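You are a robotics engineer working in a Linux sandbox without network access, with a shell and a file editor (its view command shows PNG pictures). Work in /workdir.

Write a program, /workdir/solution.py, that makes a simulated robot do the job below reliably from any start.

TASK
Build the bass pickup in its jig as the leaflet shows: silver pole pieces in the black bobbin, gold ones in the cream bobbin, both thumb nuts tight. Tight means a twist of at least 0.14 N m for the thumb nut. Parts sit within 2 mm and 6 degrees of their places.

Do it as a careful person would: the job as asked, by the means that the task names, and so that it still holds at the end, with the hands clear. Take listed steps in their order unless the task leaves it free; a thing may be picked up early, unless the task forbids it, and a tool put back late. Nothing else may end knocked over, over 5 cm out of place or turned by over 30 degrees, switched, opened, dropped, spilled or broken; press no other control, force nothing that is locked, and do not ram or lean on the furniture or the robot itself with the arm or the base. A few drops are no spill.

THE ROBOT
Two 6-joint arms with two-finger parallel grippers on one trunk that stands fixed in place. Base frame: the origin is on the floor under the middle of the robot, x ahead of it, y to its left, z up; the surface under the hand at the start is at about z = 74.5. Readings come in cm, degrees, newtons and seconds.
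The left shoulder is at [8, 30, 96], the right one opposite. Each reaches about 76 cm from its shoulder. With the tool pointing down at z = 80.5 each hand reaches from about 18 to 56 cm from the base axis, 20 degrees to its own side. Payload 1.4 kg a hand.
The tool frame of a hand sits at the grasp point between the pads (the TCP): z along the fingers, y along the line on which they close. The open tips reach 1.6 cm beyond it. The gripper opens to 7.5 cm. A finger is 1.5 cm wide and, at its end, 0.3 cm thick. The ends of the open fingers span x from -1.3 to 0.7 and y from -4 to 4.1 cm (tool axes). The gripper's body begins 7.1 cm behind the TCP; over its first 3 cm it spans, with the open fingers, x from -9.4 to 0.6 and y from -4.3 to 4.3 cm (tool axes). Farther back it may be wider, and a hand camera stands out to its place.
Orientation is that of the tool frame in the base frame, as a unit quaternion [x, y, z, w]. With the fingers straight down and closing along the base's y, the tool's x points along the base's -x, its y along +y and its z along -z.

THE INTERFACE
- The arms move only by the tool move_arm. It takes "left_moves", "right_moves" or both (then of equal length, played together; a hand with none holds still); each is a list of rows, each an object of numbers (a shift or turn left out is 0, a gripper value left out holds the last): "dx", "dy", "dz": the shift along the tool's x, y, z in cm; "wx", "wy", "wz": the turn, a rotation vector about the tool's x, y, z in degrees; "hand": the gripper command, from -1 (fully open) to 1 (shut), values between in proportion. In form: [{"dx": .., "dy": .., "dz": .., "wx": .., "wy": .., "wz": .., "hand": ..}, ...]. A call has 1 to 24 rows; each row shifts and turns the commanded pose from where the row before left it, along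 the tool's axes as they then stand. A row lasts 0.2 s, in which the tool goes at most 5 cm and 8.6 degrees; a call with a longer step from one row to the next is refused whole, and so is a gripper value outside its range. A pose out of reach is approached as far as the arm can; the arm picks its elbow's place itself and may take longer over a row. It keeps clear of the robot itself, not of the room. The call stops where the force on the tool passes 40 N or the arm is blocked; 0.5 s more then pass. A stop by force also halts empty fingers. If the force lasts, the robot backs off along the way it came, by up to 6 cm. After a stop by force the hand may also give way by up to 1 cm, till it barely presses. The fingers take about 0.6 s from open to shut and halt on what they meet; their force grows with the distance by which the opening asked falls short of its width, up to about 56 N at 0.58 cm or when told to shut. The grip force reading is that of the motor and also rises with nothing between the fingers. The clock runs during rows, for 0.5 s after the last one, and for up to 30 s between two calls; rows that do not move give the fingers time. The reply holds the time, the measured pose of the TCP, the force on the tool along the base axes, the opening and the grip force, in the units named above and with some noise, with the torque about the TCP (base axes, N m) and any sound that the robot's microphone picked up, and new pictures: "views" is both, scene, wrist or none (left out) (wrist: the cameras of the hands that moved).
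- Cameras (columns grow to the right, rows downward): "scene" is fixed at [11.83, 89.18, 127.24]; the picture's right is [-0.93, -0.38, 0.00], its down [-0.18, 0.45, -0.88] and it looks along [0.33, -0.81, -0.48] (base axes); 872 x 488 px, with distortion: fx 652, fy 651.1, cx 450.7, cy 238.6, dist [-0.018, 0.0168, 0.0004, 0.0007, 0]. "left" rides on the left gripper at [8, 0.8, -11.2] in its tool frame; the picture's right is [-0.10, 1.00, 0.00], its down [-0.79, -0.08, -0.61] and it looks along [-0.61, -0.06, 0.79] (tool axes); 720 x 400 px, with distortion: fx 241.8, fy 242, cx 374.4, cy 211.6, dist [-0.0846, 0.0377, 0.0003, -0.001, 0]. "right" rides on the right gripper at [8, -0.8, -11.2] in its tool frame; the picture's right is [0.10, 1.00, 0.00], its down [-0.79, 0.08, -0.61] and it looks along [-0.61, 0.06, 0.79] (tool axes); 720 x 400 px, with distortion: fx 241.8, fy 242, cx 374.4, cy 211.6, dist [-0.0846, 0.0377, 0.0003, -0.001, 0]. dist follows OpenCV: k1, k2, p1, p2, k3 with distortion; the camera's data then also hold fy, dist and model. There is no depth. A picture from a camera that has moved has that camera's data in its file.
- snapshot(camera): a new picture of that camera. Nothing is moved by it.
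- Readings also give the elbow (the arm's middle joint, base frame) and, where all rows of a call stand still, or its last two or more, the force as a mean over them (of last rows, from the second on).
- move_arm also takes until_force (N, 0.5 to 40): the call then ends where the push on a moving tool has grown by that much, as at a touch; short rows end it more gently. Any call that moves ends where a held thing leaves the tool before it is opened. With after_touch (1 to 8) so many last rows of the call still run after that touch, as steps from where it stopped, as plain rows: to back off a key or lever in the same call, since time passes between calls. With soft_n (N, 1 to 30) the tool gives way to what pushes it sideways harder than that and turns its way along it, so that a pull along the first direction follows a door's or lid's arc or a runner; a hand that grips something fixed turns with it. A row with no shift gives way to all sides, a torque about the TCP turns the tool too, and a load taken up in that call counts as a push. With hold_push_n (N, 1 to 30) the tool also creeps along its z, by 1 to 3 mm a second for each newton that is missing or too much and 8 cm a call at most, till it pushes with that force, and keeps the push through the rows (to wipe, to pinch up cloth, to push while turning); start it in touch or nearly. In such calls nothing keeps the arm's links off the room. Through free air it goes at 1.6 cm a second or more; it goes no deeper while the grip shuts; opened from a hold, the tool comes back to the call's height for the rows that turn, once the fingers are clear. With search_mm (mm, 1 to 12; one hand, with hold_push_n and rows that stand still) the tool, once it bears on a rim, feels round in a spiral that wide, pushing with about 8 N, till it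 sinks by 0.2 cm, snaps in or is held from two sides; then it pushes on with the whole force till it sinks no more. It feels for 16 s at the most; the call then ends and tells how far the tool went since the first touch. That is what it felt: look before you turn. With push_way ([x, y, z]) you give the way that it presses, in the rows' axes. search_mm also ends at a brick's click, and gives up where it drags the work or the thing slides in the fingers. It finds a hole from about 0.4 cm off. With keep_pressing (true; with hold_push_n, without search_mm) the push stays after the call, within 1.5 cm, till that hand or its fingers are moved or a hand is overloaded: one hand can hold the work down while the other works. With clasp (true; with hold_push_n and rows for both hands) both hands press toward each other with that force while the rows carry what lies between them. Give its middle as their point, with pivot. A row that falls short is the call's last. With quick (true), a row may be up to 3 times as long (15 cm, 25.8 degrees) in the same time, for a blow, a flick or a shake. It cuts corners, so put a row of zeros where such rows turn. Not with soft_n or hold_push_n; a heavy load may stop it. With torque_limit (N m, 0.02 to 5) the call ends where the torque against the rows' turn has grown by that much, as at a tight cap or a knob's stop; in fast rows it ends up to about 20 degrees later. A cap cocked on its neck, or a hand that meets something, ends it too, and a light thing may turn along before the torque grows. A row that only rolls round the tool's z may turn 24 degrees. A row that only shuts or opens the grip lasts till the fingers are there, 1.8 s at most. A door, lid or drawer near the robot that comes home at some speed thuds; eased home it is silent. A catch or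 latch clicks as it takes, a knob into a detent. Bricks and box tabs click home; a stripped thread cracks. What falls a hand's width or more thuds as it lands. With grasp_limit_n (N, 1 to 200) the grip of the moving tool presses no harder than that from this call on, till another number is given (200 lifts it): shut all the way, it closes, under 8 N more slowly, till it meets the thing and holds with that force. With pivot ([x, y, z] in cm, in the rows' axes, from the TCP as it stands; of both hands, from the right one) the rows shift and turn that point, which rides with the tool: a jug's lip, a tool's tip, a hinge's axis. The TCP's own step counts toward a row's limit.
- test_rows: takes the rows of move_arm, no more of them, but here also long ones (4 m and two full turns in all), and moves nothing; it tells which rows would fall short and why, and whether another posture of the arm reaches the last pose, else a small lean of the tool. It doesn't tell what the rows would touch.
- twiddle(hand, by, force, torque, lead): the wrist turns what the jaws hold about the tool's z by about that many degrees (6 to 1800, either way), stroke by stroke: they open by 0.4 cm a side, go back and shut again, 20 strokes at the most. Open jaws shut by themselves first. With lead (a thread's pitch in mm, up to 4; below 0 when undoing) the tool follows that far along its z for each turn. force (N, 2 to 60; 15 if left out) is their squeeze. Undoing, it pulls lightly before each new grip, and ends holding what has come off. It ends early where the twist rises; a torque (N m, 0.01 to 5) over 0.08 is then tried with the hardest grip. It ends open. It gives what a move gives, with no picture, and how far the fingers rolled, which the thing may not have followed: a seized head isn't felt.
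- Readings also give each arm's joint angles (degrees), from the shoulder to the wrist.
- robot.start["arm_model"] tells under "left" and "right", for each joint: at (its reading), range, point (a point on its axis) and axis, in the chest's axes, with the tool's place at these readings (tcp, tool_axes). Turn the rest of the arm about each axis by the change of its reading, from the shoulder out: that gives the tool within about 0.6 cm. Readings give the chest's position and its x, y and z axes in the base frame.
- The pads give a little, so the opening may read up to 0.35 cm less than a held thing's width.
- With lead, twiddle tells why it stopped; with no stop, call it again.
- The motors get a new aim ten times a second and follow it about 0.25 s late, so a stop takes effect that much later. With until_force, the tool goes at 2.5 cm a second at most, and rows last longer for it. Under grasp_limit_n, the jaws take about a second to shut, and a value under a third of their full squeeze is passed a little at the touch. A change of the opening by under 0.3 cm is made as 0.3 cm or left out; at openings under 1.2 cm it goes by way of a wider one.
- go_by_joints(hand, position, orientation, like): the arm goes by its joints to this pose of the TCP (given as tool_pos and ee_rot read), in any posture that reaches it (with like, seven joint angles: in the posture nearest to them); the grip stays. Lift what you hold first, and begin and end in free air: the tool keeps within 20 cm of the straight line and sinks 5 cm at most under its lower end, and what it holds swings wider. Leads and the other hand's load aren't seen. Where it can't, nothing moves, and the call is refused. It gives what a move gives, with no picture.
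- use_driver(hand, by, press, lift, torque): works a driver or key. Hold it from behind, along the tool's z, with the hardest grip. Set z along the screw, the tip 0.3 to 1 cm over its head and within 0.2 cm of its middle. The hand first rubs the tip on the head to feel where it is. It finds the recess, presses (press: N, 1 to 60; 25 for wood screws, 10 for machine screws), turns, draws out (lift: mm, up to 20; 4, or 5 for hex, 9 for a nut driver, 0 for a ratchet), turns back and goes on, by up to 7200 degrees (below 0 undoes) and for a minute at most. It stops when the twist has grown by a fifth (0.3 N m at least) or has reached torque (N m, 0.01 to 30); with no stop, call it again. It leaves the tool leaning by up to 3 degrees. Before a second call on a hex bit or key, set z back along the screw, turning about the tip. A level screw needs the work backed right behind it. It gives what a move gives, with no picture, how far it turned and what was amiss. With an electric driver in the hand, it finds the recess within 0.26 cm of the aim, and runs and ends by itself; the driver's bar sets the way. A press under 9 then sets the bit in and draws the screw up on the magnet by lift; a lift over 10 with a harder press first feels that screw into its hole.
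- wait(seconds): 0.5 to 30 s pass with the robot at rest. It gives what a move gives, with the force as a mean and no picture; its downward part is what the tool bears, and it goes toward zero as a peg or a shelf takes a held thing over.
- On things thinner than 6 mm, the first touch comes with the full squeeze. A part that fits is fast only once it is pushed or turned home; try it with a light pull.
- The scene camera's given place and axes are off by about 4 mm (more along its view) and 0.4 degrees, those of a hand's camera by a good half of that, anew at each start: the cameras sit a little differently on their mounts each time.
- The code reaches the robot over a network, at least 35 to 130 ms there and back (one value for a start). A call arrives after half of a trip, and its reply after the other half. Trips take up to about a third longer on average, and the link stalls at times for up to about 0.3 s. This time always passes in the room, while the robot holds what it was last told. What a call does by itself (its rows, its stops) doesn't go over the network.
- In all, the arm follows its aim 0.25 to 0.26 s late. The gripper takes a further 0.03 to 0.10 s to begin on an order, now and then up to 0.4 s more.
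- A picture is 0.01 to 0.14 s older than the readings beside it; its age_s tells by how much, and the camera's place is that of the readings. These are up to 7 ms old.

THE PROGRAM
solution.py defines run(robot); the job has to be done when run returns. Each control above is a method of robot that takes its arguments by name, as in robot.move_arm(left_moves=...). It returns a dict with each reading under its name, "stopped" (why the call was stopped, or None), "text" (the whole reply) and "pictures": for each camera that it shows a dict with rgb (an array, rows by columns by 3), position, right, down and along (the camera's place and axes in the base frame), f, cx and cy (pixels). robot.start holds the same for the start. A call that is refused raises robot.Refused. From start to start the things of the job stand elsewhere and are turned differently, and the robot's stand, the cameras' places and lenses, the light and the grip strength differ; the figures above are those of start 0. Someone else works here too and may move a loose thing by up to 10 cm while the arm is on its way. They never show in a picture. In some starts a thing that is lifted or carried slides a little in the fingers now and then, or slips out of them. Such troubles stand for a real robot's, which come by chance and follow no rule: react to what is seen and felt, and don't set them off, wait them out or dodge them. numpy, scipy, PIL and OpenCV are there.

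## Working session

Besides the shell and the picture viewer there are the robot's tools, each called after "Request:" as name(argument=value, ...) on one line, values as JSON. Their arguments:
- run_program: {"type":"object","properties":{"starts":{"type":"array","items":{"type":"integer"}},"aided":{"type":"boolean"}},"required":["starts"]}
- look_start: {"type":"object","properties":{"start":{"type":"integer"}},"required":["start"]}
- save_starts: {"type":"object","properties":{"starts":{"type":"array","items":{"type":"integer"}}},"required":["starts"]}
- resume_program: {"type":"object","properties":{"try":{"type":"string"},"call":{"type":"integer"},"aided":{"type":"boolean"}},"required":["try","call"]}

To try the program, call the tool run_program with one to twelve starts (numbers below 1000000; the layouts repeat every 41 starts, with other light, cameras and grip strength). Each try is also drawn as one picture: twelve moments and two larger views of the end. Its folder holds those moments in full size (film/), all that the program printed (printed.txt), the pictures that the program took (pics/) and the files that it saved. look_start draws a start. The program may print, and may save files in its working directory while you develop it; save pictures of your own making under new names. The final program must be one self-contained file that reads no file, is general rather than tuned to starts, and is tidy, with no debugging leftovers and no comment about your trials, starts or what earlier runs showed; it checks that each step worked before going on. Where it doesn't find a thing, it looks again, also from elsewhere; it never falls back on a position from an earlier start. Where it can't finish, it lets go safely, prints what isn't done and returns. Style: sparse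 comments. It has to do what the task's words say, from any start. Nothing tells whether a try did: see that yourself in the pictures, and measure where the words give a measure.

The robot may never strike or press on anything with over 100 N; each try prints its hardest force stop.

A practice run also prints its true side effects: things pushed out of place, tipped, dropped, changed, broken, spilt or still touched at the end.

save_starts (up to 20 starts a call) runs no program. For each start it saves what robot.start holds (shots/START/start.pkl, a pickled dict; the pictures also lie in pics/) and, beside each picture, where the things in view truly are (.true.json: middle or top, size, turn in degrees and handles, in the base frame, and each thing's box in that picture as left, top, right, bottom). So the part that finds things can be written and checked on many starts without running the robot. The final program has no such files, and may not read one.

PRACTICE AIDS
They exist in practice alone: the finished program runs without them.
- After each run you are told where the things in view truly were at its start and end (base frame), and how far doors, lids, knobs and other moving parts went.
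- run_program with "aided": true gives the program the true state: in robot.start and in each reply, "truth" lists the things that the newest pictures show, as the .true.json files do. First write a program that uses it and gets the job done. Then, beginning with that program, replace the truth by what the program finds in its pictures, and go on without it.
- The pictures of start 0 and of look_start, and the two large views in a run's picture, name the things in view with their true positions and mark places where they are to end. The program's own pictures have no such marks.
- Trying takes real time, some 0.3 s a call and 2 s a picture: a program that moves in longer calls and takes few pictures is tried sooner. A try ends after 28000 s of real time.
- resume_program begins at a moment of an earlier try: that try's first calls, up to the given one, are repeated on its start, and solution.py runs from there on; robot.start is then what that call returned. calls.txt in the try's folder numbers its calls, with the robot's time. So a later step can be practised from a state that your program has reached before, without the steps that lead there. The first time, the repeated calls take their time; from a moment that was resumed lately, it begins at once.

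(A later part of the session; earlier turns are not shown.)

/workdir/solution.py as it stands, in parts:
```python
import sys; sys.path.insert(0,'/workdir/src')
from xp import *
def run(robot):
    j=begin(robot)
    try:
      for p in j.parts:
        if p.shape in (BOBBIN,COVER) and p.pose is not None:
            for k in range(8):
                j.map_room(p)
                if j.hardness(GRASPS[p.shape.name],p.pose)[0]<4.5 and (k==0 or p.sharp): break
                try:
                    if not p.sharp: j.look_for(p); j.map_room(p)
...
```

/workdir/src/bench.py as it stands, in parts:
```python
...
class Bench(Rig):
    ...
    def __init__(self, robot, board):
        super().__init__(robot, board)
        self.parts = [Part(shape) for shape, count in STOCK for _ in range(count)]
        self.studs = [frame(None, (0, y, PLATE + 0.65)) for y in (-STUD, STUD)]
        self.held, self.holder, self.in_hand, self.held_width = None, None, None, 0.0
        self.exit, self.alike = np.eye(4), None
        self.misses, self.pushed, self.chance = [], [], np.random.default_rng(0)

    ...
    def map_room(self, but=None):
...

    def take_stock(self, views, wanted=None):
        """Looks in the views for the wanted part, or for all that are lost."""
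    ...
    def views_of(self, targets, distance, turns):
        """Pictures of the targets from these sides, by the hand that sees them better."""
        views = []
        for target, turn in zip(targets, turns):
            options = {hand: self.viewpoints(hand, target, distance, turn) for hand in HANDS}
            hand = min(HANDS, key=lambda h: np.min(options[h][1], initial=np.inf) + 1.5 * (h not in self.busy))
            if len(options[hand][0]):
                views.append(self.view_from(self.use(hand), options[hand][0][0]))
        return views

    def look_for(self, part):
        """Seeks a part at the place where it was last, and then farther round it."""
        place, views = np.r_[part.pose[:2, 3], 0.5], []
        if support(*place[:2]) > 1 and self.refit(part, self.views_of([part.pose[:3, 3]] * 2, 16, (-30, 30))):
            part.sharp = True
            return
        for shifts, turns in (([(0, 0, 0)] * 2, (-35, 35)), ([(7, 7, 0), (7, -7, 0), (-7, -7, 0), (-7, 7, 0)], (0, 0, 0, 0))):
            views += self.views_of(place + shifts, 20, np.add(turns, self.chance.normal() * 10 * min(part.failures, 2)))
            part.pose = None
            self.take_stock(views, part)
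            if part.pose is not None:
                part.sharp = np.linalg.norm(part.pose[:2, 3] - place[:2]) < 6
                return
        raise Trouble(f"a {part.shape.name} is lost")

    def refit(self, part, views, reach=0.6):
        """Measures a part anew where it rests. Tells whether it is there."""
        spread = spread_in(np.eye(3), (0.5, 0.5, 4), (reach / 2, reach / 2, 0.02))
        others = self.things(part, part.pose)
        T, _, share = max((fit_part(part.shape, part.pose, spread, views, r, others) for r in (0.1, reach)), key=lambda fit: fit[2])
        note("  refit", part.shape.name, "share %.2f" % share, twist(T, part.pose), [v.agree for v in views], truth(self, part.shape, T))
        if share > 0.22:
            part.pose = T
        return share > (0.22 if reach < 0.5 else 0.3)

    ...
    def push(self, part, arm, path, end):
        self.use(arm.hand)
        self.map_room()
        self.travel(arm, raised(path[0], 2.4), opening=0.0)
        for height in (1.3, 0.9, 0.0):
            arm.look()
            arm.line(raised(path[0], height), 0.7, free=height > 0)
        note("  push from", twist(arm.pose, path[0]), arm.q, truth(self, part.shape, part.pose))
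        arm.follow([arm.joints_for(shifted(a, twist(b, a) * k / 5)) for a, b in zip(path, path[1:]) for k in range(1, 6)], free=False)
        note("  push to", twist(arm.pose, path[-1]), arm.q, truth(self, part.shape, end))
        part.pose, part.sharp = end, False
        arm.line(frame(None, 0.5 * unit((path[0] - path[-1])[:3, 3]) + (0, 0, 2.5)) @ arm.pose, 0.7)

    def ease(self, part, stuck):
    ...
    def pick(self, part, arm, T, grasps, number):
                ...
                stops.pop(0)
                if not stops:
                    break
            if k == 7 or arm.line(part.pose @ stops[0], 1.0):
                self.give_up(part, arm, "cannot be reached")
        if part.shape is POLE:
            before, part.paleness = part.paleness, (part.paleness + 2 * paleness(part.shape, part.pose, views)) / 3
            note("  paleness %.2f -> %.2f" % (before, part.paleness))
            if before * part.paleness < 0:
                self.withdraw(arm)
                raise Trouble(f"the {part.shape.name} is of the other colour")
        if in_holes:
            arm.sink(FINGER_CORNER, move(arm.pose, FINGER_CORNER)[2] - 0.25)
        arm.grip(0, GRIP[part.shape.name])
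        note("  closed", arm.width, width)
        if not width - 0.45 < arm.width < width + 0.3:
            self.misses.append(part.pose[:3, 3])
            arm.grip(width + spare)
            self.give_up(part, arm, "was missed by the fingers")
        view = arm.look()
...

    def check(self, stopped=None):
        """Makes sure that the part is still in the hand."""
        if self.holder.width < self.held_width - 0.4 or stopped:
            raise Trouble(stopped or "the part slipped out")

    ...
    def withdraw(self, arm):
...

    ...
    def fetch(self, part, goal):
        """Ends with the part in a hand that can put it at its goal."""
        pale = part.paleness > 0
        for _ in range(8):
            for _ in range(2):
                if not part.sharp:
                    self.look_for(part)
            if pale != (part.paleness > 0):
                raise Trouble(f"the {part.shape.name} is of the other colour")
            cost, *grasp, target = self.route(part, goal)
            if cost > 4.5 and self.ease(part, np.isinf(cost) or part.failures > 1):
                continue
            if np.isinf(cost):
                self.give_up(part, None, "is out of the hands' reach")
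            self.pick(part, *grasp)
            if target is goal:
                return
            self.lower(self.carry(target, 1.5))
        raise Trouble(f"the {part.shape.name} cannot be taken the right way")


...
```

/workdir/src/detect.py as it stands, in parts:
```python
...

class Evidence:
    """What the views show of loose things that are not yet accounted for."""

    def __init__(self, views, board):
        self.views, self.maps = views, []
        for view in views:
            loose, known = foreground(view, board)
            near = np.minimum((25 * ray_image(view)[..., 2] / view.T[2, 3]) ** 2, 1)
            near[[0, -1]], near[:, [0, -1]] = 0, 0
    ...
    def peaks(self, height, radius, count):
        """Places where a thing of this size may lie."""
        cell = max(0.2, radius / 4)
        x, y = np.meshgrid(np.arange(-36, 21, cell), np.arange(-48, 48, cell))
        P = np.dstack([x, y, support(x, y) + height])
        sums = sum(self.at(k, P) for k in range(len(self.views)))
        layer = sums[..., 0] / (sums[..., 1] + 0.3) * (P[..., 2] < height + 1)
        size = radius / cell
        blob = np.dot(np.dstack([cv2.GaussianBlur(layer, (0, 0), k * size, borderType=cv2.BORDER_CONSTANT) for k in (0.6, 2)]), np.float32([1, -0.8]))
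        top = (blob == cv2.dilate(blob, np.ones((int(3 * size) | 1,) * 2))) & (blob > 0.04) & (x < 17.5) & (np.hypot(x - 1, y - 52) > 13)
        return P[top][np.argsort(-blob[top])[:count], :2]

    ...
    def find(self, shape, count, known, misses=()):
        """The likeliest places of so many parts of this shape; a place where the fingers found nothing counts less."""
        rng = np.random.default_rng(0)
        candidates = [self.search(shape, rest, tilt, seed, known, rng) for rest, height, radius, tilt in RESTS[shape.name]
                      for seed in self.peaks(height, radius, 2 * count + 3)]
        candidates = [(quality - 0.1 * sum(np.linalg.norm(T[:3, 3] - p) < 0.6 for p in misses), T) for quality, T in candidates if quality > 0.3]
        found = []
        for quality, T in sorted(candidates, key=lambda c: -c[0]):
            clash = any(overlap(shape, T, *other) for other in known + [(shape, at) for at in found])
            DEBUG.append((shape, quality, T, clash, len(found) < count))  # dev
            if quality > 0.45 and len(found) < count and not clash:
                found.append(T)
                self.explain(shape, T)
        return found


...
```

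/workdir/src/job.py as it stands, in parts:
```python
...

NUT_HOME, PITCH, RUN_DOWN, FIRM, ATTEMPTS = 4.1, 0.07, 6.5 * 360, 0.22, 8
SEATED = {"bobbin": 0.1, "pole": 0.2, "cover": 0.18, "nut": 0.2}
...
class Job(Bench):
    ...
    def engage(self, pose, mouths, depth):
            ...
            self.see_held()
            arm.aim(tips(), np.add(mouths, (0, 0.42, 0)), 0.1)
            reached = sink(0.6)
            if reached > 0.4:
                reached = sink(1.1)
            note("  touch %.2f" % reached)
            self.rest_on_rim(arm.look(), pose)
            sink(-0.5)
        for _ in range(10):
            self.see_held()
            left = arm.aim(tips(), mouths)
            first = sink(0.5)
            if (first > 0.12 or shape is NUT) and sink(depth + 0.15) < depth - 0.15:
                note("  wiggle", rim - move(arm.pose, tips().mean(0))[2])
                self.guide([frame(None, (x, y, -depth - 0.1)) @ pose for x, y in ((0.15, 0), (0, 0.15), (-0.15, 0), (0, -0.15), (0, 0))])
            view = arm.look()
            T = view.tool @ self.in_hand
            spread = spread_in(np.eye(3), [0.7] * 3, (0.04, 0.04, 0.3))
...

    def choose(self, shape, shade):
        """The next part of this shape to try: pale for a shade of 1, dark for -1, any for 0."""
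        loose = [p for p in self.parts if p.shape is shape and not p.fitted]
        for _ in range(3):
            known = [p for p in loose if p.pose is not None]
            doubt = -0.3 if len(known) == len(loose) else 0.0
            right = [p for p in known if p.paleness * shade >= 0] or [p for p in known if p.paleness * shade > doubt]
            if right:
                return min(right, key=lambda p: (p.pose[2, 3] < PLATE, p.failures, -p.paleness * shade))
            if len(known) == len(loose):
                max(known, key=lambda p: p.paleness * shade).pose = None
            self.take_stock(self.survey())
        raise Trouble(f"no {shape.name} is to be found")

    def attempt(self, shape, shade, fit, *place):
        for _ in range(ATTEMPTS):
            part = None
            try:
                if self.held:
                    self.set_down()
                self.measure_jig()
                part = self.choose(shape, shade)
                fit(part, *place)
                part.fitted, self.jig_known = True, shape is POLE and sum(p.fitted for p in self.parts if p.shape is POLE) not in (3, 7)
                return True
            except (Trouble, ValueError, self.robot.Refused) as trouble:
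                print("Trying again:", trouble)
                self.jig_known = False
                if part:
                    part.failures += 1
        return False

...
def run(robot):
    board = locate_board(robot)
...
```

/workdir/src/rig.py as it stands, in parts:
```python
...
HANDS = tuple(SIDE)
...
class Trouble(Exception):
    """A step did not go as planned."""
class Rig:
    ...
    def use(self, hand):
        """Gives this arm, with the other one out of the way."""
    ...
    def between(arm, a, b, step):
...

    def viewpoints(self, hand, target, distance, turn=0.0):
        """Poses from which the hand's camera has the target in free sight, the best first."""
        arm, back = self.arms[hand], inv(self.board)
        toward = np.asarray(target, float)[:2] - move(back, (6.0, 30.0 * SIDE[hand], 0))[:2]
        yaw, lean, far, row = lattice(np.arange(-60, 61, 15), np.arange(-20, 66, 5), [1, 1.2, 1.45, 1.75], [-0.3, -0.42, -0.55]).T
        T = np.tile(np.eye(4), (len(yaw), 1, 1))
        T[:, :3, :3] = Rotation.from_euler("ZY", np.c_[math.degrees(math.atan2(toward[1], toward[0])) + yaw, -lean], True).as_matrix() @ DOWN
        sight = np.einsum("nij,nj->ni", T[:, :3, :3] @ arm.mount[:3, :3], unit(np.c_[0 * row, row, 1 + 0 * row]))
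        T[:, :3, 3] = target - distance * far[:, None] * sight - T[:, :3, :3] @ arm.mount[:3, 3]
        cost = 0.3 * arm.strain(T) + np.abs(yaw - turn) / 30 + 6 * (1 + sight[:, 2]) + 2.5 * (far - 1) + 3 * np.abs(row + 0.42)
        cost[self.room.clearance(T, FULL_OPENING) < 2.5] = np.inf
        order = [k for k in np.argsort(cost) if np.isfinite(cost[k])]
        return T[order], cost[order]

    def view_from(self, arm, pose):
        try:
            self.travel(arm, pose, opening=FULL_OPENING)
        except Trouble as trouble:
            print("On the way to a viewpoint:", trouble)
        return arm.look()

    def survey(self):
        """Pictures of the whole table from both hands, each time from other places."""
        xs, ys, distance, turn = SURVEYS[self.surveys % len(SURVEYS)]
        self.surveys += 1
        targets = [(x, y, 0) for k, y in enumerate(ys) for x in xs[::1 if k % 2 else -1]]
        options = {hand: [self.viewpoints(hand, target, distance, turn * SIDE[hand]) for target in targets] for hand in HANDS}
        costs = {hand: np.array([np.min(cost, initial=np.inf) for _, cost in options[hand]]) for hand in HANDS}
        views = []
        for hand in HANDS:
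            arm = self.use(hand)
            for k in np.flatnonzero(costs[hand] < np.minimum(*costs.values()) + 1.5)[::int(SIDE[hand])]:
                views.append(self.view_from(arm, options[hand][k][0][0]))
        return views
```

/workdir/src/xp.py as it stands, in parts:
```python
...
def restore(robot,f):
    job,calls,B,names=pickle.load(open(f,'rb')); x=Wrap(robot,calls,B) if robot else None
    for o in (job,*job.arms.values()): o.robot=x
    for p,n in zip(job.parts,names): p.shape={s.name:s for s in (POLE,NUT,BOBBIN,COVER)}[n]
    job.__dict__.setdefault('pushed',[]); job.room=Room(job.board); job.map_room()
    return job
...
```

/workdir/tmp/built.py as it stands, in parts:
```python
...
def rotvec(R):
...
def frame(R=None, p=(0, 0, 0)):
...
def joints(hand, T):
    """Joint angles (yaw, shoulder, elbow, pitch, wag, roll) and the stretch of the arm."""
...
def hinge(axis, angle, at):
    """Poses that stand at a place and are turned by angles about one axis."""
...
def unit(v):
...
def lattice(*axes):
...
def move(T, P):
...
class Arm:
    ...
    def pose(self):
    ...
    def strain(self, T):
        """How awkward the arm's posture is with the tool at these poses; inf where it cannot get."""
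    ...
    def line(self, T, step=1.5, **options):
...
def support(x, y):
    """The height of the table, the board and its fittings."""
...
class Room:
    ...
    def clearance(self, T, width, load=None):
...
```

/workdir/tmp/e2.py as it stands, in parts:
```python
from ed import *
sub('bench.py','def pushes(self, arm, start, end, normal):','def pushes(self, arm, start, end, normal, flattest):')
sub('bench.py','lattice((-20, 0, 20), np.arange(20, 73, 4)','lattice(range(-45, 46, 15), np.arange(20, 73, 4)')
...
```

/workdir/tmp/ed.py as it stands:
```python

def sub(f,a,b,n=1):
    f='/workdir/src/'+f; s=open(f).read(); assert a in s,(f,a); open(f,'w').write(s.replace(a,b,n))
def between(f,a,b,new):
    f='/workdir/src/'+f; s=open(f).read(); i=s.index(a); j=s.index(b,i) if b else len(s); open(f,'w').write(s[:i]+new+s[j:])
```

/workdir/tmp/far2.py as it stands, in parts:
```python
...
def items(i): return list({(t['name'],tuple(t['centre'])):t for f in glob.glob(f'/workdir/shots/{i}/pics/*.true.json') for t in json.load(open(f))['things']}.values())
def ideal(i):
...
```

View /workdir/tmp/m.png

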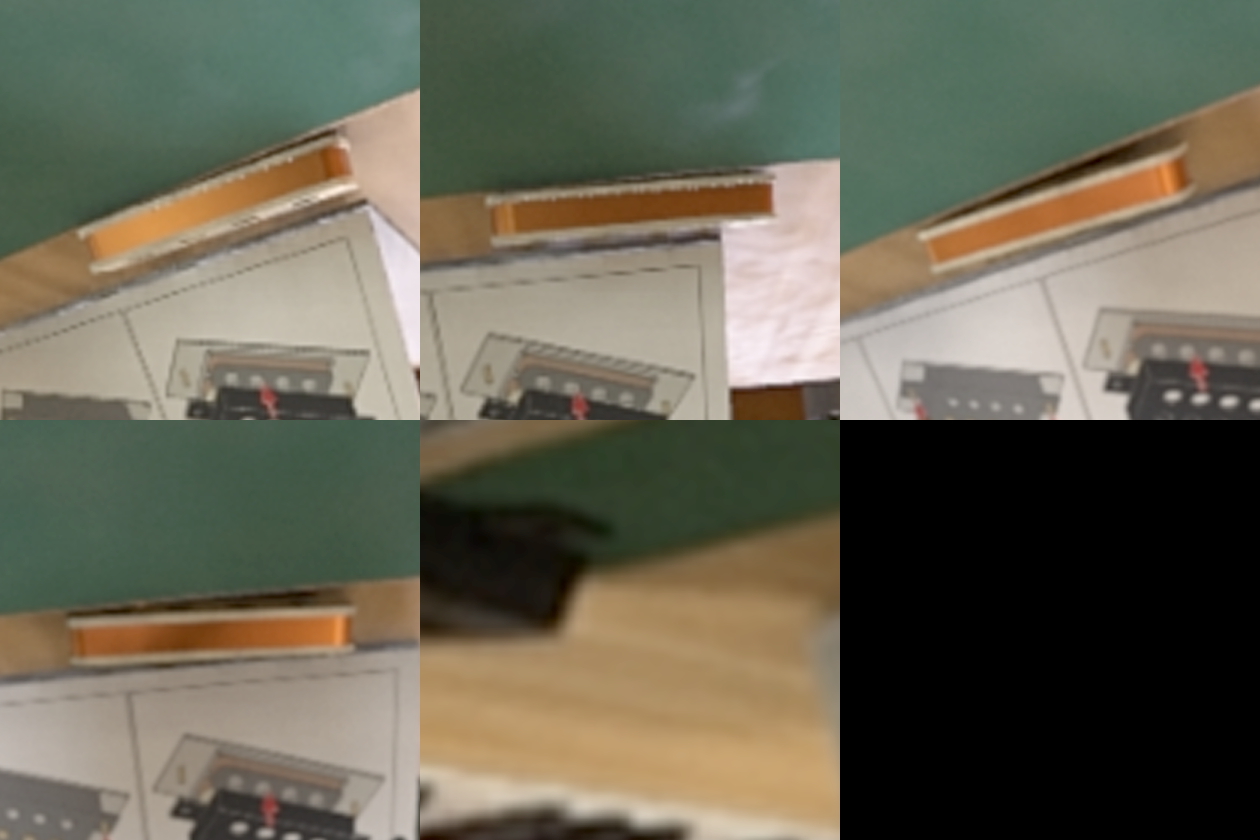

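```bash
cd /workdir/tmp; cat > e3.py <<'EOF'
from ed import *
between('rig.py','    def viewpoints(','    def view_from','''    def viewpoint(self, hand, target, distance, turn=0.0):
        """The best pose from which the hand's camera has the target in free sight: its cost, and the pose."""
        arm, back = self.arms[hand], inv(self.board)
        toward = np.asarray(target, float)[:2] - move(back, (6.0, 30.0 * SIDE[hand], 0))[:2]
        yaw, lean, roll, far, row = lattice(range(-60, 61, 15), range(-20, 66, 5), (-100, -70, 0, 70, 100), [1, 1.2, 1.45, 1.75], [-0.3, -0.42, -0.55]).T
        T = hinge(2, math.degrees(math.atan2(toward[1], toward[0])) + yaw, 0) @ hinge(1, -lean, 0) @ hinge(2, roll, 0) @ frame(DOWN)
        sight = np.einsum("nij,nj->ni", T[:, :3, :3] @ arm.mount[:3, :3], unit(np.c_[0 * row, row, 1 + 0 * row]))
        T[:, :3, 3] = target - distance * far[:, None] * sight - T[:, :3, :3] @ arm.mount[:3, 3]
        cost = 0.3 * arm.strain(T) + np.abs(yaw + 0.4 * roll - turn) / 30 + 6 * (1 + sight[:, 2]) + 2.5 * (far - 1) + 3 * np.abs(row + 0.42) + 0.5 * (roll != 0)
        on = cost < np.inf
        cost[on] += np.where(self.room.clearance(T[on], FULL_OPENING) < 2.5, np.inf, 0)
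        return cost.min(), T[cost.argmin()]

''')
sub('rig.py','''        options = {hand: [self.viewpoints(hand, target, distance, turn * SIDE[hand]) for target in targets] for hand in HANDS}
        costs = {hand: np.array([np.min(cost, initial=np.inf) for _, cost in options[hand]]) for hand in HANDS}
''','''        options = {hand: [self.viewpoint(hand, target, distance, turn * SIDE[hand]) for target in targets] for hand in HANDS}
        costs = {hand: np.array([cost for cost, _ in options[hand]]) for hand in HANDS}
''')
sub('rig.py','options[hand][k][0][0]','options[hand][k][1]')
sub('bench.py','''            options = {hand: self.viewpoints(hand, target, distance, turn) for hand in HANDS}
            hand = min(HANDS, key=lambda h: np.min(options[h][1], initial=np.inf) + 1.5 * (h not in self.busy))
            if len(options[hand][0]):
                views.append(self.view_from(self.use(hand), options[hand][0][0]))
''','''            options = {hand: self.viewpoint(hand, target, distance, turn) for hand in HANDS}
            hand = min(HANDS, key=lambda h: options[h][0] + 1.5 * (h not in self.busy))
            if options[hand][0] < np.inf:
                views.append(self.view_from(self.use(hand), options[hand][1]))
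''')
EOF
python e3.py; cat > q.py <<'EOF'
from far2 import *
for i,tg in ((29,(14.3,17.7,.5)),(33,(14.7,13.3,.5)),(19,(14.3,15.6,.5)),(6,(11.7,3.6,.5)),(6,(0,0,3)),(25,(0,0,3)),(0,(0,0,3)),(0,(6,0,0)),(0,(-7,16,0)),(0,(-20,16,0)),(25,(6,16,0))):
    j=ideal(i); j.map_room()
    for turn in (-35,35):
        t=time.time(); c,T,h=min(((*j.viewpoint(h,tg,20 if tg[2]<1 else 16,turn),h) for h in HANDS),key=lambda o:o[0]); a=j.arms[h]; e=move(T,a.mount[:3,3])-tg
        print(i,tg,turn,h,'cost %.1f'%c,'eye',e.round(0),'zenith %.0f'%np.degrees(np.arccos(unit(e)[2])),joints(h,j.board@T)[0].round(),'%.2f'%(time.time()-t))
EOF
python q.py
```

```text
29 (14.3, 17.7, 0.5) -35 left cost 2.9 eye [-13.   9.  18.] zenith 43 [-20.  61.  63.  12.   4. -96.] 0.04
29 (14.3, 17.7, 0.5) 35 left cost 3.2 eye [-17.  -2.  17.] zenith 46 [-7. 61. 61. 13. -4. 96.] 0.04
33 (14.7, 13.3, 0.5) -35 left cost 2.4 eye [-8.  7. 17.] zenith 34 [-21.  67.  49.  30.   4. -94.] 0.04
33 (14.7, 13.3, 0.5) 35 left cost 2.3 eye [-13.  -2.  15.] zenith 41 [-6. 63. 60. 18. -5. 94.] 0.05
19 (14.3, 15.6, 0.5) -35 left cost 1.6 eye [-7.  7. 17.] zenith 29 [-25.  58.  61.  31.   4. -94.] 0.07
19 (14.3, 15.6, 0.5) 35 left cost 1.9 eye [-12.  -2.  16.] zenith 37 [-9. 55. 71. 20. -4. 94.] 0.07
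6 (11.7, 3.6, 0.5) -35 left cost 2.4 eye [-9. 10. 20.] zenith 34 [-28.  58.  58.  29.   4. -95.] 0.05
6 (11.7, 3.6, 0.5) 35 left cost 2.7 eye [-16.  -0.  18.] zenith 41 [-15.  53.  70.  16.  -4.  95.] 0.06
6 (0, 0, 3) -35 left cost 1.3 eye [-3.  6. 14.] zenith 25 [-38.  57.  63.  35.   4. -92.] 0.10
6 (0, 0, 3) 35 right cost 1.4 eye [-3. -6. 14.] zenith 25 [38. 57. 62. 36. -4. 92.] 0.10
25 (0, 0, 3) -35 left cost 2.0 eye [-4.  7. 14.] zenith 29 [-35.  65.  50.  35.   4. -93.] 0.08
25 (0, 0, 3) 35 right cost 2.1 eye [-4. -7. 14.] zenith 29 [36. 65. 50. 35. -4. 93.] 0.08
0 (0, 0, 3) -35 left cost 0.9 eye [ 0.  4. 15.] zenith 16 [-35.  40.  88.  42.   2. -90.] 0.14
0 (0, 0, 3) 35 left cost 0.9 eye [-3. -3. 15.] zenith 15 [-15.  46.  75.  54.  -1.  90.] 0.14
0 (6, 0, 0) -35 left cost 0.9 eye [ 0.  5. 19.] zenith 16 [-30.  50.  67.  52.   1. -92.] 0.11
0 (6, 0, 0) 35 left cost 1.0 eye [-5. -4. 19.] zenith 17 [-14.  52.  64.  54.  -1.  92.] 0.11
0 (-7, 16, 0) -35 left cost 0.3 eye [-2.  2. 20.] zenith 10 [-12.  47.  74.  64.   2. -24.] 0.13
0 (-7, 16, 0) 35 left cost 0.3 eye [-3. -1. 20.] zenith 10 [-1. 47. 73. 65. -2. 24.] 0.13
0 (-20, 16, 0) -35 left cost 0.2 eye [ 0.  0. 20.] zenith 1 [-21.  33. 103.  58.   5. -18.] 0.12
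0 (-20, 16, 0) 35 left cost 0.2 eye [-0.  0. 20.] zenith 1 [  0.  33. 103.  58.  -5.  19.] 0.12
25 (6, 16, 0) -35 left cost 1.6 eye [-7.  7. 17.] zenith 29 [-20.  60.  60.  31.   4. -94.] 0.07
25 (6, 16, 0) 35 left cost 1.9 eye [-12.  -3.  16.] zenith 37 [-4. 56. 70. 19. -4. 94.] 0.07
```

```bash
cd /workdir/tmp; cat > e4.py <<'EOF'
from ed import *
sub('rig.py','''        yaw, lean, roll, far, row = lattice(range(-60, 61, 15), range(-20, 66, 5), (-100, -70, 0, 70, 100), [1''','''        rolls = (-100, -70, 0, 70, 100) if target[0] > JIG[1][0] else [0]
        yaw, lean, roll, far, row = lattice(range(-60, 61, 15), range(-20, 66, 5), rolls, [1''')
sub('rig.py','''in free sight: its cost, and the pose."""''','''in free sight, after its cost. Rolled, it can look down behind the jig."""''')
EOF
python e4.py; cat > q.py <<'EOF'
from far2 import *
import collections
S=collections.defaultdict(list)
for i in range(41):
    it=items(i); j=ideal(i)
    for p in j.parts:
        if p.pose is not None and np.hypot(p.pose[0,3]-1,p.pose[1,3]-52)<20: print(i,p.shape.name,p.pose[:3,3],np.hypot(p.pose[0,3]-1,p.pose[1,3]-52).round(1))
    for t in it:
        if t['name'] not in SH and 'centre' in t: S[t['name']].append(np.r_[move(inv(j.board),t['centre']),t.get('size',[0,0,0]),t['yaw']-rotvec(j.board[:3,:3])[2]])
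for k,v in S.items(): v=np.array(v); print(k,len(v),v.mean(0).round(1),v.std(0).round(1))
EOF
python q.py
```

```text
0 pole [-0.7 37.9  0.2] 14.2Traceback (most recent call last):
  File "/workdir/tmp/q.py", line 9, in <module>
    if t['name'] not in SH and 'centre' in t: S[t['name']].append(np.r_[move(inv(j.board),t['centre']),t.get('size',[0,0,0]),t['yaw']-rotvec(j.board[:3,:3])[2]])
                                                                                                                             ~^^^^^^^
KeyError: 'yaw'
```

```bash
cd /workdir/tmp; sed -i "s/t\['yaw'\]-rotvec/t.get('yaw',0)-rotvec/" q.py; python q.py
```

```text
0 pole [-0.7 37.9  0.2] 14.2
1 pole [-5.52 34.93  0.2 ] 18.3
2 pole [-1.4 34.   0.2] 18.2
7 pole [-2.5 34.4  0.2] 17.9
10 pole [-5.73 33.73  0.2 ] 19.5
10 pole [-8.63 36.63  0.2 ] 18.1
13 pole [-1.8 34.9  0.2] 17.3
13 pole [-6.2 34.   0.2] 19.4
14 pole [-1.  33.9  0.2] 18.2
15 pole [-2.7 34.8  0.2] 17.6
16 pole [-13.7  39.2   0.2] 19.5
18 pole [-10.9  36.1   0.2] 19.9
21 pole [-3.4 35.   0.2] 17.6
27 bobbin [-8.6 35.   0.2] 19.5
28 pole [-1.77 34.29  0.2 ] 17.9
29 pole [-5.5 33.6  0.2] 19.5
29 pole [-9.9 35.3  0.2] 19.9
31 pole [-5.5 34.5  0.2] 18.7
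32 pole [-3.8 33.4  0.2] 19.2
35 pole [-6.43 34.44  0.2 ] 19.1
36 pole [-6.65 33.94  0.2 ] 19.6
37 pole [-8.  35.5  0.2] 18.8
pickup baseplate 40 [ -0.   -0.    2.8  13.8   5.6   1.6 -90. ] [0. 0. 0. 0. 0. 0. 0.]
pickup kit board 40 [ -0.   -0.    0.7  62.   27.    3.2 -90. ] [0. 0. 0. 0. 0. 0. 0.]
yellow band t-shirt 5 [ 1.7 50.8  2.6  0.   0.   0.   0. ] [0. 0. 0. 0. 0. 0. 0.]
pickup leaflet 3 [ 28.    0.4  12.4  42.   19.3  26.5 -89.7] [0.9 0.3 0.  0.  0.  0.  2.1]
piano eighth octave c key 4 [ 13.2 -62.4  -2.7   0.    0.    0.    0.1] [0.2 0.1 0.  0.  0.  0.  0.1]
piano seventh octave b key 1 [ 15.6 -61.6  -2.7   0.    0.    0.    0.3] [0. 0. 0. 0. 0. 0. 0.]
piano seventh octave a key 1 [ 18.2 -60.6  -2.7   0.    0.    0.    0.3] [0. 0. 0. 0. 0. 0. 0.]
```

```bash
cd /workdir/tmp; cat > e5.py <<'EOF'
from ed import *
sub('detect.py',' & (x < 17.5) & (np.hypot(x - 1, y - 52) > 13)',' & open_ground(x, y)')
sub('detect.py','for quality, T in candidates if quality > 0.3]','''for quality, T in candidates
                      if quality > 0.3 and open_ground(*T[:2, 3])]''')
sub('detect.py','''class Evidence:''','''def open_ground(x, y):
    """Whether a place is clear of the leaflet and the shirt."""
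    return (x < 17.5) & (np.hypot(x - 1, y - 52) > 13)


class Evidence:''')
between('bench.py','    def look_for(','    def refit(','''    def look_for(self, part, trail=()):
        """Seeks a part at the place where it was last and along its trail, and then farther round it."""
        place, views = np.r_[part.pose[:2, 3], 0.5], []
        if support(*place[:2]) > 1 and self.refit(part, self.views_of([part.pose[:3, 3]] * 2, 16, (-30, 30))):
            part.sharp = True
            return
        for targets, turns in (([place, place, *trail], (-35, 35, 35, -35)), (place + lattice((7, -7), (7, -7), [0]), (0, 0, 0, 0))):
            views += self.views_of(targets, 20, np.add(turns, self.chance.normal() * 10 * min(part.failures, 2)))
            part.pose = None
            self.take_stock(views, part)
            if part.pose is not None:
                part.sharp = np.linalg.norm(part.pose[:2, 3] - place[:2]) < 6
                return
        raise Trouble(f"a {part.shape.name} is lost")

''')
sub('bench.py','''        part.pose, part.sharp = end, False
        arm.line(frame(None, 0.5 * unit((path[0] - path[-1])[:3, 3]) + (0, 0, 2.5)) @ arm.pose, 0.7)
''','''        start, part.pose, part.sharp = part.pose, end, False
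        arm.line(frame(None, 0.5 * unit((path[0] - path[-1])[:3, 3]) + (0, 0, 2.5)) @ arm.pose, 0.7)
        self.map_room()
        way = (start - end)[:3, 3] * [1, 1, 0]
        self.look_for(part, [np.r_[end[:2, 3], 0.5] + share * way for share in (0.5, 1.0) if np.linalg.norm(way) > 8])
''')
sub('bench.py','''        pale = part.paleness > 0
        for _ in range(8):''','''        for _ in range(10):
            before = part.paleness''')
sub('bench.py','''            if pale != (part.paleness > 0):
                raise Trouble(f"the {part.shape.name} is of the other colour")
''','''            self.check_colour(part, before)
''')
sub('bench.py','''            if before * part.paleness < 0:
                self.withdraw(arm)
                raise Trouble(f"the {part.shape.name} is of the other colour")
''','''            self.check_colour(part, before, arm)
''')
sub('bench.py','''    def check(self, stopped=None):''','''    def check_colour(self, part, before, arm=None):
        if part.paleness * self.shade < 0 <= before * self.shade:
            if arm:
                self.withdraw(arm)
            raise Trouble(f"the {part.shape.name} is of the other colour")

    def check(self, stopped=None):''')
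sub('bench.py','self.exit, self.alike = np.eye(4), None','self.exit, self.alike, self.shade = np.eye(4), None, 0')
sub('bench.py','''        for _ in range(10):
            before = part.paleness''','''        before = part.paleness
        for _ in range(10):''')
between('job.py','    def choose(','    def attempt(','''    def choose(self, shape):
        """The next part of this shape to try: pale for a shade of 1, dark for -1, any for 0."""
        loose, shade = [p for p in self.parts if p.shape is shape and not p.fitted], self.shade
        for _ in range(3):
            known = [p for p in loose if p.pose is not None]
            doubt = -0.3 if len(known) == len(loose) else 0.0
            right = [p for p in known if p.paleness * shade >= 0] or [p for p in known if p.paleness * shade > doubt]
            if right:
                return min(right, key=lambda p: (p.pose[2, 3] < PLATE, p.failures, -p.paleness * shade))
            if len(known) == len(loose):
                max(known, key=lambda p: p.paleness * shade).pose = None
            self.take_stock(self.survey())
        raise Trouble(f"no {shape.name} is to be found")

''')
sub('job.py','''        for _ in range(ATTEMPTS):
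''','''        self.shade = shade
        for _ in range(ATTEMPTS):
''')
sub('job.py','self.choose(shape, shade)','self.choose(shape)')
sub('xp.py',"job.__dict__.setdefault('pushed',[]);","job.__dict__.setdefault('pushed',[]); job.shade=0;")
EOF
python e5.py; cat > /workdir/go <<'EOF'
#!/bin/bash
# go 'body' : snapshot the sources and write a practice driver
rm -rf /workdir/snap; cp -r /workdir/src /workdir/snap
printf "import sys; sys.path.insert(0,'/workdir/snap')\nfrom xp import *\ndef run(robot):\n    %s\n" "$1" > /workdir/solution.py; cd /workdir; python -c "import solution"
EOF
chmod +x /workdir/go; cd /workdir; sed -i 's/ATTEMPTS = 4.1, 0.07, 6.5 \* 360, 0.22, 8/ATTEMPTS = 4.1, 0.07, 6.5 * 360, 0.22, 8/' src/job.py; ./go 'import job; job.ATTEMPTS=2; play(begin(robot),1)'; cat solution.py
```

```text
import sys; sys.path.insert(0,'/workdir/snap')
from xp import *
def run(robot):
    import job; job.ATTEMPTS=2; play(begin(robot),1)
```

Request:
run_program(starts=[27,6,25,38,19,33], aided=true)

```text
start 27: the program ran to its end; ended at 202 s after 102 calls; force stops 0; side effects: none; picture: runs/060_start27/film.png
truly, at the start (base frame, cm): wound bobbin middle [45.9, 35.0, 75.6], turned -94.0 degrees; pole piece middle [36.2, 14.2, 75.6], turned -165.0 degrees; pole piece middle [45.7, -19.6, 76.5], turned 149.0 degrees; pole piece middle [46.7, 7.1, 76.5], turned -155.0 degrees; pole piece middle [41.3, 12.0, 76.5], turned 66.0 degrees; wound bobbin middle [65.7, -0.9, 76.0], turned -6.0 degrees; pole piece middle [44.9, -30.5, 76.5], turned 11.0 degrees; pole piece middle [47.3, -8.0, 76.5], turned 19.0 degrees; pole piece middle [38.3, -8.1, 75.6], turned -72.0 degrees; pole piece middle [39.8, 5.3, 75.0], turned -92.0 degrees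; bass pickup cover middle [63.6, -18.0, 76.4], turned 58.0 degrees; thumb nut middle [46.4, -0.7, 76.5], turned 99.0 degrees; thumb nut middle [52.0, -9.8, 76.5], turned -3.0 degrees; pickup baseplate middle [54.5, 0.0, 78.2], turned -90.0 degrees; pickup kit board middle [54.5, 0.0, 76.1], turned -90.0 degrees
truly, at the end (base frame, cm): wound bobbin middle [45.9, 35.0, 75.6], turned -94.0 degrees; pole piece middle [36.2, 14.2, 75.6], turned -165.0 degrees; pole piece middle [45.7, -19.6, 76.5], turned 149.0 degrees; pole piece middle [46.7, 7.1, 76.5], turned -155.0 degrees; pole piece middle [41.3, 12.0, 76.5], turned 66.0 degrees; wound bobbin middle [55.7, 0.0, 78.3], turned -90.0 degrees; pole piece middle [44.9, -30.5, 76.5], turned 11.0 degrees; pole piece middle [47.3, -8.0, 76.5], turned 19.0 degrees; pole piece middle [38.3, -8.1, 75.6], turned -72.0 degrees; pole piece middle [39.8, 5.3, 75.0], turned -92.0 degrees; bass pickup cover middle [63.6, -18.0, 76.4], turned 58.0 degrees; thumb nut middle [46.6, -0.6, 76.5], turned 13.0 degrees; thumb nut middle [52.1, -9.6, 76.4], turned 64.0 degrees; pickup baseplate middle [54.5, -0.1, 78.2], turned -90.0 degrees; pickup kit board middle [54.5, 0.0, 76.1], turned -90.0 degrees; pickup leaflet middle [82.0, -1.2, 87.8], turned -91.0 degrees
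truly, parts that move: piano eighth octave c key slides from 0 (shut) to 10 (open) mm: -0 at the start, -0 to -0 on the way, -0 at the end
fitted 1 failures 0 calls 102

start 6: the program ran to its end; ended at 762 s after 288 calls; force stops 0; side effects: none; picture: runs/060_start6/film.png
truly, at the start (base frame, cm): wound bobbin middle [43.8, 5.2, 75.7], turned 175.0 degrees; pole piece middle [47.0, 27.2, 76.5], turned 167.0 degrees; pole piece middle [45.2, -9.8, 75.6], turned -80.0 degrees; pole piece middle [42.5, 34.3, 75.6], turned -60.0 degrees; pole piece middle [41.4, 12.7, 75.6], turned 146.0 degrees; wound bobbin middle [71.2, 3.6, 76.0], turned -72.0 degrees; pole piece middle [49.5, -8.7, 76.5], turned 141.0 degrees; pole piece middle [48.6, -25.2, 76.5], turned -89.0 degrees; pole piece middle [45.1, -31.5, 75.6], turned -53.0 degrees; pole piece middle [47.3, 16.4, 76.5], turned -179.0 degrees; bass pickup cover middle [70.0, -20.5, 76.4], turned -3.0 degrees; thumb nut middle [56.8, -18.9, 76.5], turned 32.0 degrees; thumb nut middle [50.0, -35.5, 75.6], turned -127.0 degrees; pickup baseplate middle [59.5, 0.0, 78.2], turned -90.0 degrees; pickup kit board middle [59.5, 0.0, 76.1], turned -90.0 degrees
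truly, at the end (base frame, cm): wound bobbin middle [43.7, 5.2, 75.7], turned 175.0 degrees; pole piece middle [47.0, 27.2, 76.5], turned 167.0 degrees; pole piece middle [45.2, -9.8, 75.6], turned -80.0 degrees; pole piece middle [42.5, 34.3, 75.6], turned -60.0 degrees; pole piece middle [41.4, 12.7, 75.6], turned 146.0 degrees; wound bobbin middle [73.2, -4.7, 76.0], turned -62.0 degrees; pole piece middle [49.5, -8.7, 76.5], turned 141.0 degrees; pole piece middle [47.3, 16.4, 76.5], turned -179.0 degrees; bass pickup cover middle [70.0, -20.5, 76.4], turned -3.0 degrees; thumb nut middle [56.8, -18.6, 76.4], turned 80.0 degrees; pickup baseplate middle [59.5, 0.0, 78.2], turned -90.0 degrees; pickup kit board middle [59.5, 0.0, 76.1], turned -90.0 degrees; pickup leaflet middle [88.2, -5.4, 87.8], turned -90.0 degrees
truly, parts that move: piano eighth octave c key slides from 0 (shut) to 10 (open) mm: -0 at the start, -0 to -0 on the way, -0 at the end; piano seventh octave b key slides from 0 (shut) to 10 (open) mm: -0 at the start, -0 to -0 on the way, -0 at the end
fitted 0 failures 2 calls 288

start 25: the program ran to its end; ended at 398 s after 155 calls; force stops 0; side effects: none; picture: runs/060_start25/film.png
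truly, at the start (base frame, cm): wound bobbin middle [51.5, 35.0, 75.1], turned 38.0 degrees; pole piece middle [53.1, 20.7, 76.5], turned 93.0 degrees; pole piece middle [49.8, -7.1, 75.0], turned -87.0 degrees; pole piece middle [50.1, 20.8, 75.6], turned -61.0 degrees; pole piece middle [43.9, 24.8, 75.6], turned -94.0 degrees; wound bobbin middle [72.7, 9.8, 76.0], turned 47.0 degrees; pole piece middle [52.2, -31.8, 75.6], turned 51.0 degrees; pole piece middle [50.1, -20.7, 75.6], turned 165.0 degrees; pole piece middle [49.8, -10.9, 75.0], turned -88.0 degrees; pole piece middle [51.7, 6.4, 76.5], turned -154.0 degrees; bass pickup cover middle [70.4, -16.2, 76.4], turned 93.0 degrees; thumb nut middle [64.4, -22.8, 76.5], turned 98.0 degrees; thumb nut middle [64.0, -27.4, 76.5], turned -128.0 degrees; pickup baseplate middle [64.5, 0.0, 78.2], turned -90.0 degrees; pickup kit board middle [64.5, 0.0, 76.1], turned -90.0 degrees
truly, at the end (base frame, cm): wound bobbin middle [51.5, 35.0, 75.1], turned 38.0 degrees; pole piece middle [53.1, 20.7, 76.5], turned 93.0 degrees; pole piece middle [49.8, -7.1, 75.0], turned -87.0 degrees; pole piece middle [50.1, 20.8, 75.6], turned -61.0 degrees; pole piece middle [43.9, 24.8, 75.6], turned -94.0 degrees; wound bobbin middle [77.5, 9.3, 76.0], turned 67.0 degrees; pole piece middle [52.2, -31.8, 75.6], turned 51.0 degrees; pole piece middle [50.1, -20.7, 75.6], turned 165.0 degrees; pole piece middle [49.8, -10.9, 75.0], turned -88.0 degrees; pole piece middle [51.7, 6.4, 76.5], turned -154.0 degrees; bass pickup cover middle [70.4, -16.2, 76.4], turned 93.0 degrees; thumb nut middle [64.2, -22.8, 76.5], turned 179.0 degrees; thumb nut middle [63.9, -27.3, 76.5], turned 150.0 degrees; pickup baseplate middle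 [64.5, 0.0, 78.2], turned -90.0 degrees; pickup kit board middle [64.5, 0.0, 76.1], turned -90.0 degrees; pickup leaflet middle [91.8, 5.6, 87.8], turned -95.0 degrees
truly, parts that move: piano eighth octave c key slides from 0 (shut) to 10 (open) mm: -0 at the start, -0 to -0 on the way, -0 at the end
fitted 0 failures 2 calls 155

start 38: the program ran to its end; ended at 383 s after 197 calls; force stops 0; side effects: none; picture: runs/060_start38/film.png
truly, at the start (base frame, cm): wound bobbin middle [40.8, 8.2, 76.0], turned 34.0 degrees; pole piece middle [51.6, 7.1, 76.5], turned -32.0 degrees; pole piece middle [42.5, -15.8, 76.5], turned -173.0 degrees; pole piece middle [43.6, 16.4, 76.5], turned 72.0 degrees; pole piece middle [49.1, -0.4, 76.5], turned -120.0 degrees; wound bobbin middle [67.2, -2.1, 76.0], turned 83.0 degrees; pole piece middle [44.7, -13.1, 76.5], turned 6.0 degrees; pole piece middle [42.0, -31.8, 76.5], turned -139.0 degrees; pole piece middle [46.9, -11.3, 76.5], turned -3.0 degrees; pole piece middle [51.5, 4.2, 76.5], turned 26.0 degrees; bass pickup cover middle [62.0, -25.0, 76.4], turned -95.0 degrees; thumb nut middle [50.0, -14.8, 76.4], turned -19.0 degrees; thumb nut middle [53.5, -19.6, 76.4], turned -59.0 degrees; pickup baseplate middle [54.5, -5.0, 78.2], turned -90.0 degrees; pickup kit board middle [54.5, -5.0, 76.1], turned -90.0 degrees
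truly, at the end (base frame, cm): wound bobbin middle [40.7, 8.2, 76.0], turned 35.0 degrees; pole piece middle [51.6, 7.1, 76.5], turned -32.0 degrees; pole piece middle [42.5, -15.8, 76.5], turned -173.0 degrees; pole piece middle [43.6, 16.4, 76.5], turned 72.0 degrees; pole piece middle [49.1, -0.4, 76.5], turned -120.0 degrees; wound bobbin middle [55.7, -5.0, 78.3], turned 90.0 degrees; pole piece middle [44.7, -13.1, 76.5], turned 6.0 degrees; pole piece middle [42.0, -31.8, 76.5], turned -139.0 degrees; pole piece middle [51.5, 4.2, 76.5], turned 26.0 degrees; bass pickup cover middle [62.0, -25.0, 76.4], turned -95.0 degrees; thumb nut middle [50.1, -14.8, 76.4], turned -19.0 degrees; thumb nut middle [53.5, -19.6, 76.4], turned -59.0 degrees; pickup baseplate middle [54.5, -5.1, 78.2], turned -90.0 degrees; pickup kit board middle [54.5, -5.0, 76.1], turned -90.0 degrees; pickup leaflet middle [82.5, -9.0, 87.8], turned -91.0 degrees; yellow band t-shirt middle [56.2, 45.8, 78.0], its own corners (two of the hem, then the upper outer ends) [[60.4, 48.4, 74.6], [56.5, 44.7, 74.6], [44.9, 48.5, 74.6], [53.2, 49.4, 74.6]], the middle of its top edge [53.0, 47.9, 80.3], 16% lying open
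truly, parts that move: piano eighth octave c key slides from 0 (shut) to 10 (open) mm: -0 at the start, -0 to -0 on the way, -0 at the end; piano seventh octave a key slides from 0 (shut) to 10 (open) mm: -0 at the start, -0 to -0 on the way, -0 at the end; piano seventh octave g key slides from 0 (shut) to 10 (open) mm: -0 at the start, -0 to -0 on the way, -0 at the end; piano seventh octave f key slides from 0 (shut) to 10 (open) mm: -0 at the start, -0 to -0 on the way, -0 at the end; piano seventh octave b key slides from 0 (shut) to 10 (open) mm: -0 at the start, -0 to -0 on the way, -0 at the end
fitted 1 failures 1 calls 197

start 19: the program ran to its end; ended at 319 s after 155 calls; force stops 0; side effects: none; picture: runs/060_start19/film.png
truly, at the start (base frame, cm): wound bobbin middle [55.7, 14.0, 76.0], turned -97.0 degrees; pole piece middle [45.5, 25.2, 76.5], turned 150.0 degrees; pole piece middle [42.1, -18.9, 76.5], turned 68.0 degrees; pole piece middle [43.0, 3.4, 76.5], turned 105.0 degrees; pole piece middle [54.0, 7.0, 76.5], turned 78.0 degrees; wound bobbin middle [68.8, 10.6, 75.7], turned -90.0 degrees; pole piece middle [42.4, -15.8, 76.5], turned -42.0 degrees; pole piece middle [46.5, -33.3, 76.5], turned -156.0 degrees; pole piece middle [35.5, -17.0, 75.6], turned -134.0 degrees; pole piece middle [44.2, 9.0, 76.5], turned 176.0 degrees; bass pickup cover middle [63.3, -12.9, 76.4], turned 104.0 degrees; thumb nut middle [47.7, -8.5, 76.5], turned 174.0 degrees; thumb nut middle [50.7, -15.7, 76.5], turned 140.0 degrees; pickup baseplate middle [54.5, -5.0, 78.2], turned -90.0 degrees; pickup kit board middle [54.5, -5.0, 76.1], turned -90.0 degrees
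truly, at the end (base frame, cm): wound bobbin middle [55.7, 14.0, 76.0], turned -97.0 degrees; pole piece middle [45.5, 25.2, 76.5], turned 150.0 degrees; pole piece middle [42.1, -18.9, 76.5], turned 68.0 degrees; pole piece middle [43.0, 3.4, 76.5], turned 105.0 degrees; pole piece middle [54.0, 7.0, 76.5], turned 78.0 degrees; wound bobbin middle [31.5, 11.8, 75.1], turned 156.0 degrees; pole piece middle [42.4, -15.8, 76.5], turned -42.0 degrees; pole piece middle [46.5, -33.3, 76.5], turned -156.0 degrees; pole piece middle [35.5, -17.0, 75.6], turned -134.0 degrees; bass pickup cover middle [63.3, -12.9, 76.4], turned 104.0 degrees; thumb nut middle [47.7, -8.3, 76.5], turned 85.0 degrees; thumb nut middle [50.8, -15.5, 76.5], turned 50.0 degrees; pickup baseplate middle [54.5, -5.0, 78.2], turned -90.0 degrees; pickup kit board middle [54.5, -5.0, 76.1], turned -90.0 degrees; yellow band t-shirt middle [56.2, 45.8, 78.0], its own corners (two of the hem, then the upper outer ends) [[60.4, 48.4, 74.6], [56.5, 44.7, 74.6], [44.9, 48.5, 74.6], [53.2, 49.4, 74.6]], the middle of its top edge [53.0, 47.9, 80.3], 16% lying open
truly, parts that move: piano eighth octave c key slides from 0 (shut) to 10 (open) mm: -0 at the start, -0 to -0 on the way, -0 at the end
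fitted 0 failures 2 calls 155

start 33: the program ran to its end; ended at 256 s after 115 calls; force stops 0; side effects: none; picture: runs/060_start33/film.png
truly, at the start (base frame, cm): wound bobbin middle [46.7, 7.6, 76.0], turned 24.0 degrees; pole piece middle [49.4, 29.1, 76.5], turned 80.0 degrees; pole piece middle [37.6, -19.7, 75.6], turned 108.0 degrees; pole piece middle [46.8, 18.4, 76.5], turned 21.0 degrees; pole piece middle [42.0, 19.4, 75.6], turned -164.0 degrees; wound bobbin middle [74.2, 13.3, 75.7], turned 84.0 degrees; pole piece middle [48.5, -16.1, 76.5], turned 175.0 degrees; pole piece middle [48.5, -12.8, 76.5], turned 62.0 degrees; pole piece middle [45.9, -32.0, 75.6], turned -79.0 degrees; pole piece middle [48.9, 21.0, 76.5], turned 112.0 degrees; bass pickup cover middle [71.9, -4.9, 76.4], turned -102.0 degrees; thumb nut middle [45.4, -2.6, 75.8], turned 123.0 degrees; thumb nut middle [48.2, 0.1, 76.5], turned -89.0 degrees; pickup baseplate middle [59.5, 0.0, 78.2], turned -90.0 degrees; pickup kit board middle [59.5, 0.0, 76.1], turned -90.0 degrees
truly, at the end (base frame, cm): wound bobbin middle [46.7, 7.6, 76.0], turned 24.0 degrees; pole piece middle [49.4, 29.1, 76.5], turned 80.0 degrees; pole piece middle [37.6, -19.7, 75.6], turned 108.0 degrees; wound bobbin middle [77.0, 34.0, 75.1], turned 85.0 degrees; pole piece middle [48.5, -16.1, 76.5], turned 175.0 degrees; pole piece middle [48.5, -12.8, 76.5], turned 62.0 degrees; pole piece middle [45.9, -32.0, 75.6], turned -79.0 degrees; bass pickup cover middle [71.9, -4.9, 76.4], turned -102.0 degrees; thumb nut middle [45.4, -2.6, 75.8], turned 123.0 degrees; thumb nut middle [48.5, 0.1, 76.5], turned -3.0 degrees; yellow band t-shirt middle [61.2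, 50.8, 78.0], its own corners (two of the hem, then the upper outer ends) [[65.4, 53.4, 74.6], [61.5, 49.7, 74.6], [49.9, 53.5, 74.6], [58.2, 54.4, 74.6]], the middle of its top edge [58.0, 52.9, 80.3], 16% lying open; pickup baseplate middle [59.5, 0.0, 78.2], turned -90.0 degrees; pickup kit board middle [59.5, 0.0, 76.1], turned -90.0 degrees; pickup leaflet middle [88.0, 0.0, 87.8], turned -90.0 degrees
truly, parts that move: piano eighth octave c key slides from 0 (shut) to 10 (open) mm: -0 at the start, -0 to -0 on the way, -0 at the end
fitted 0 failures 2 calls 115
```

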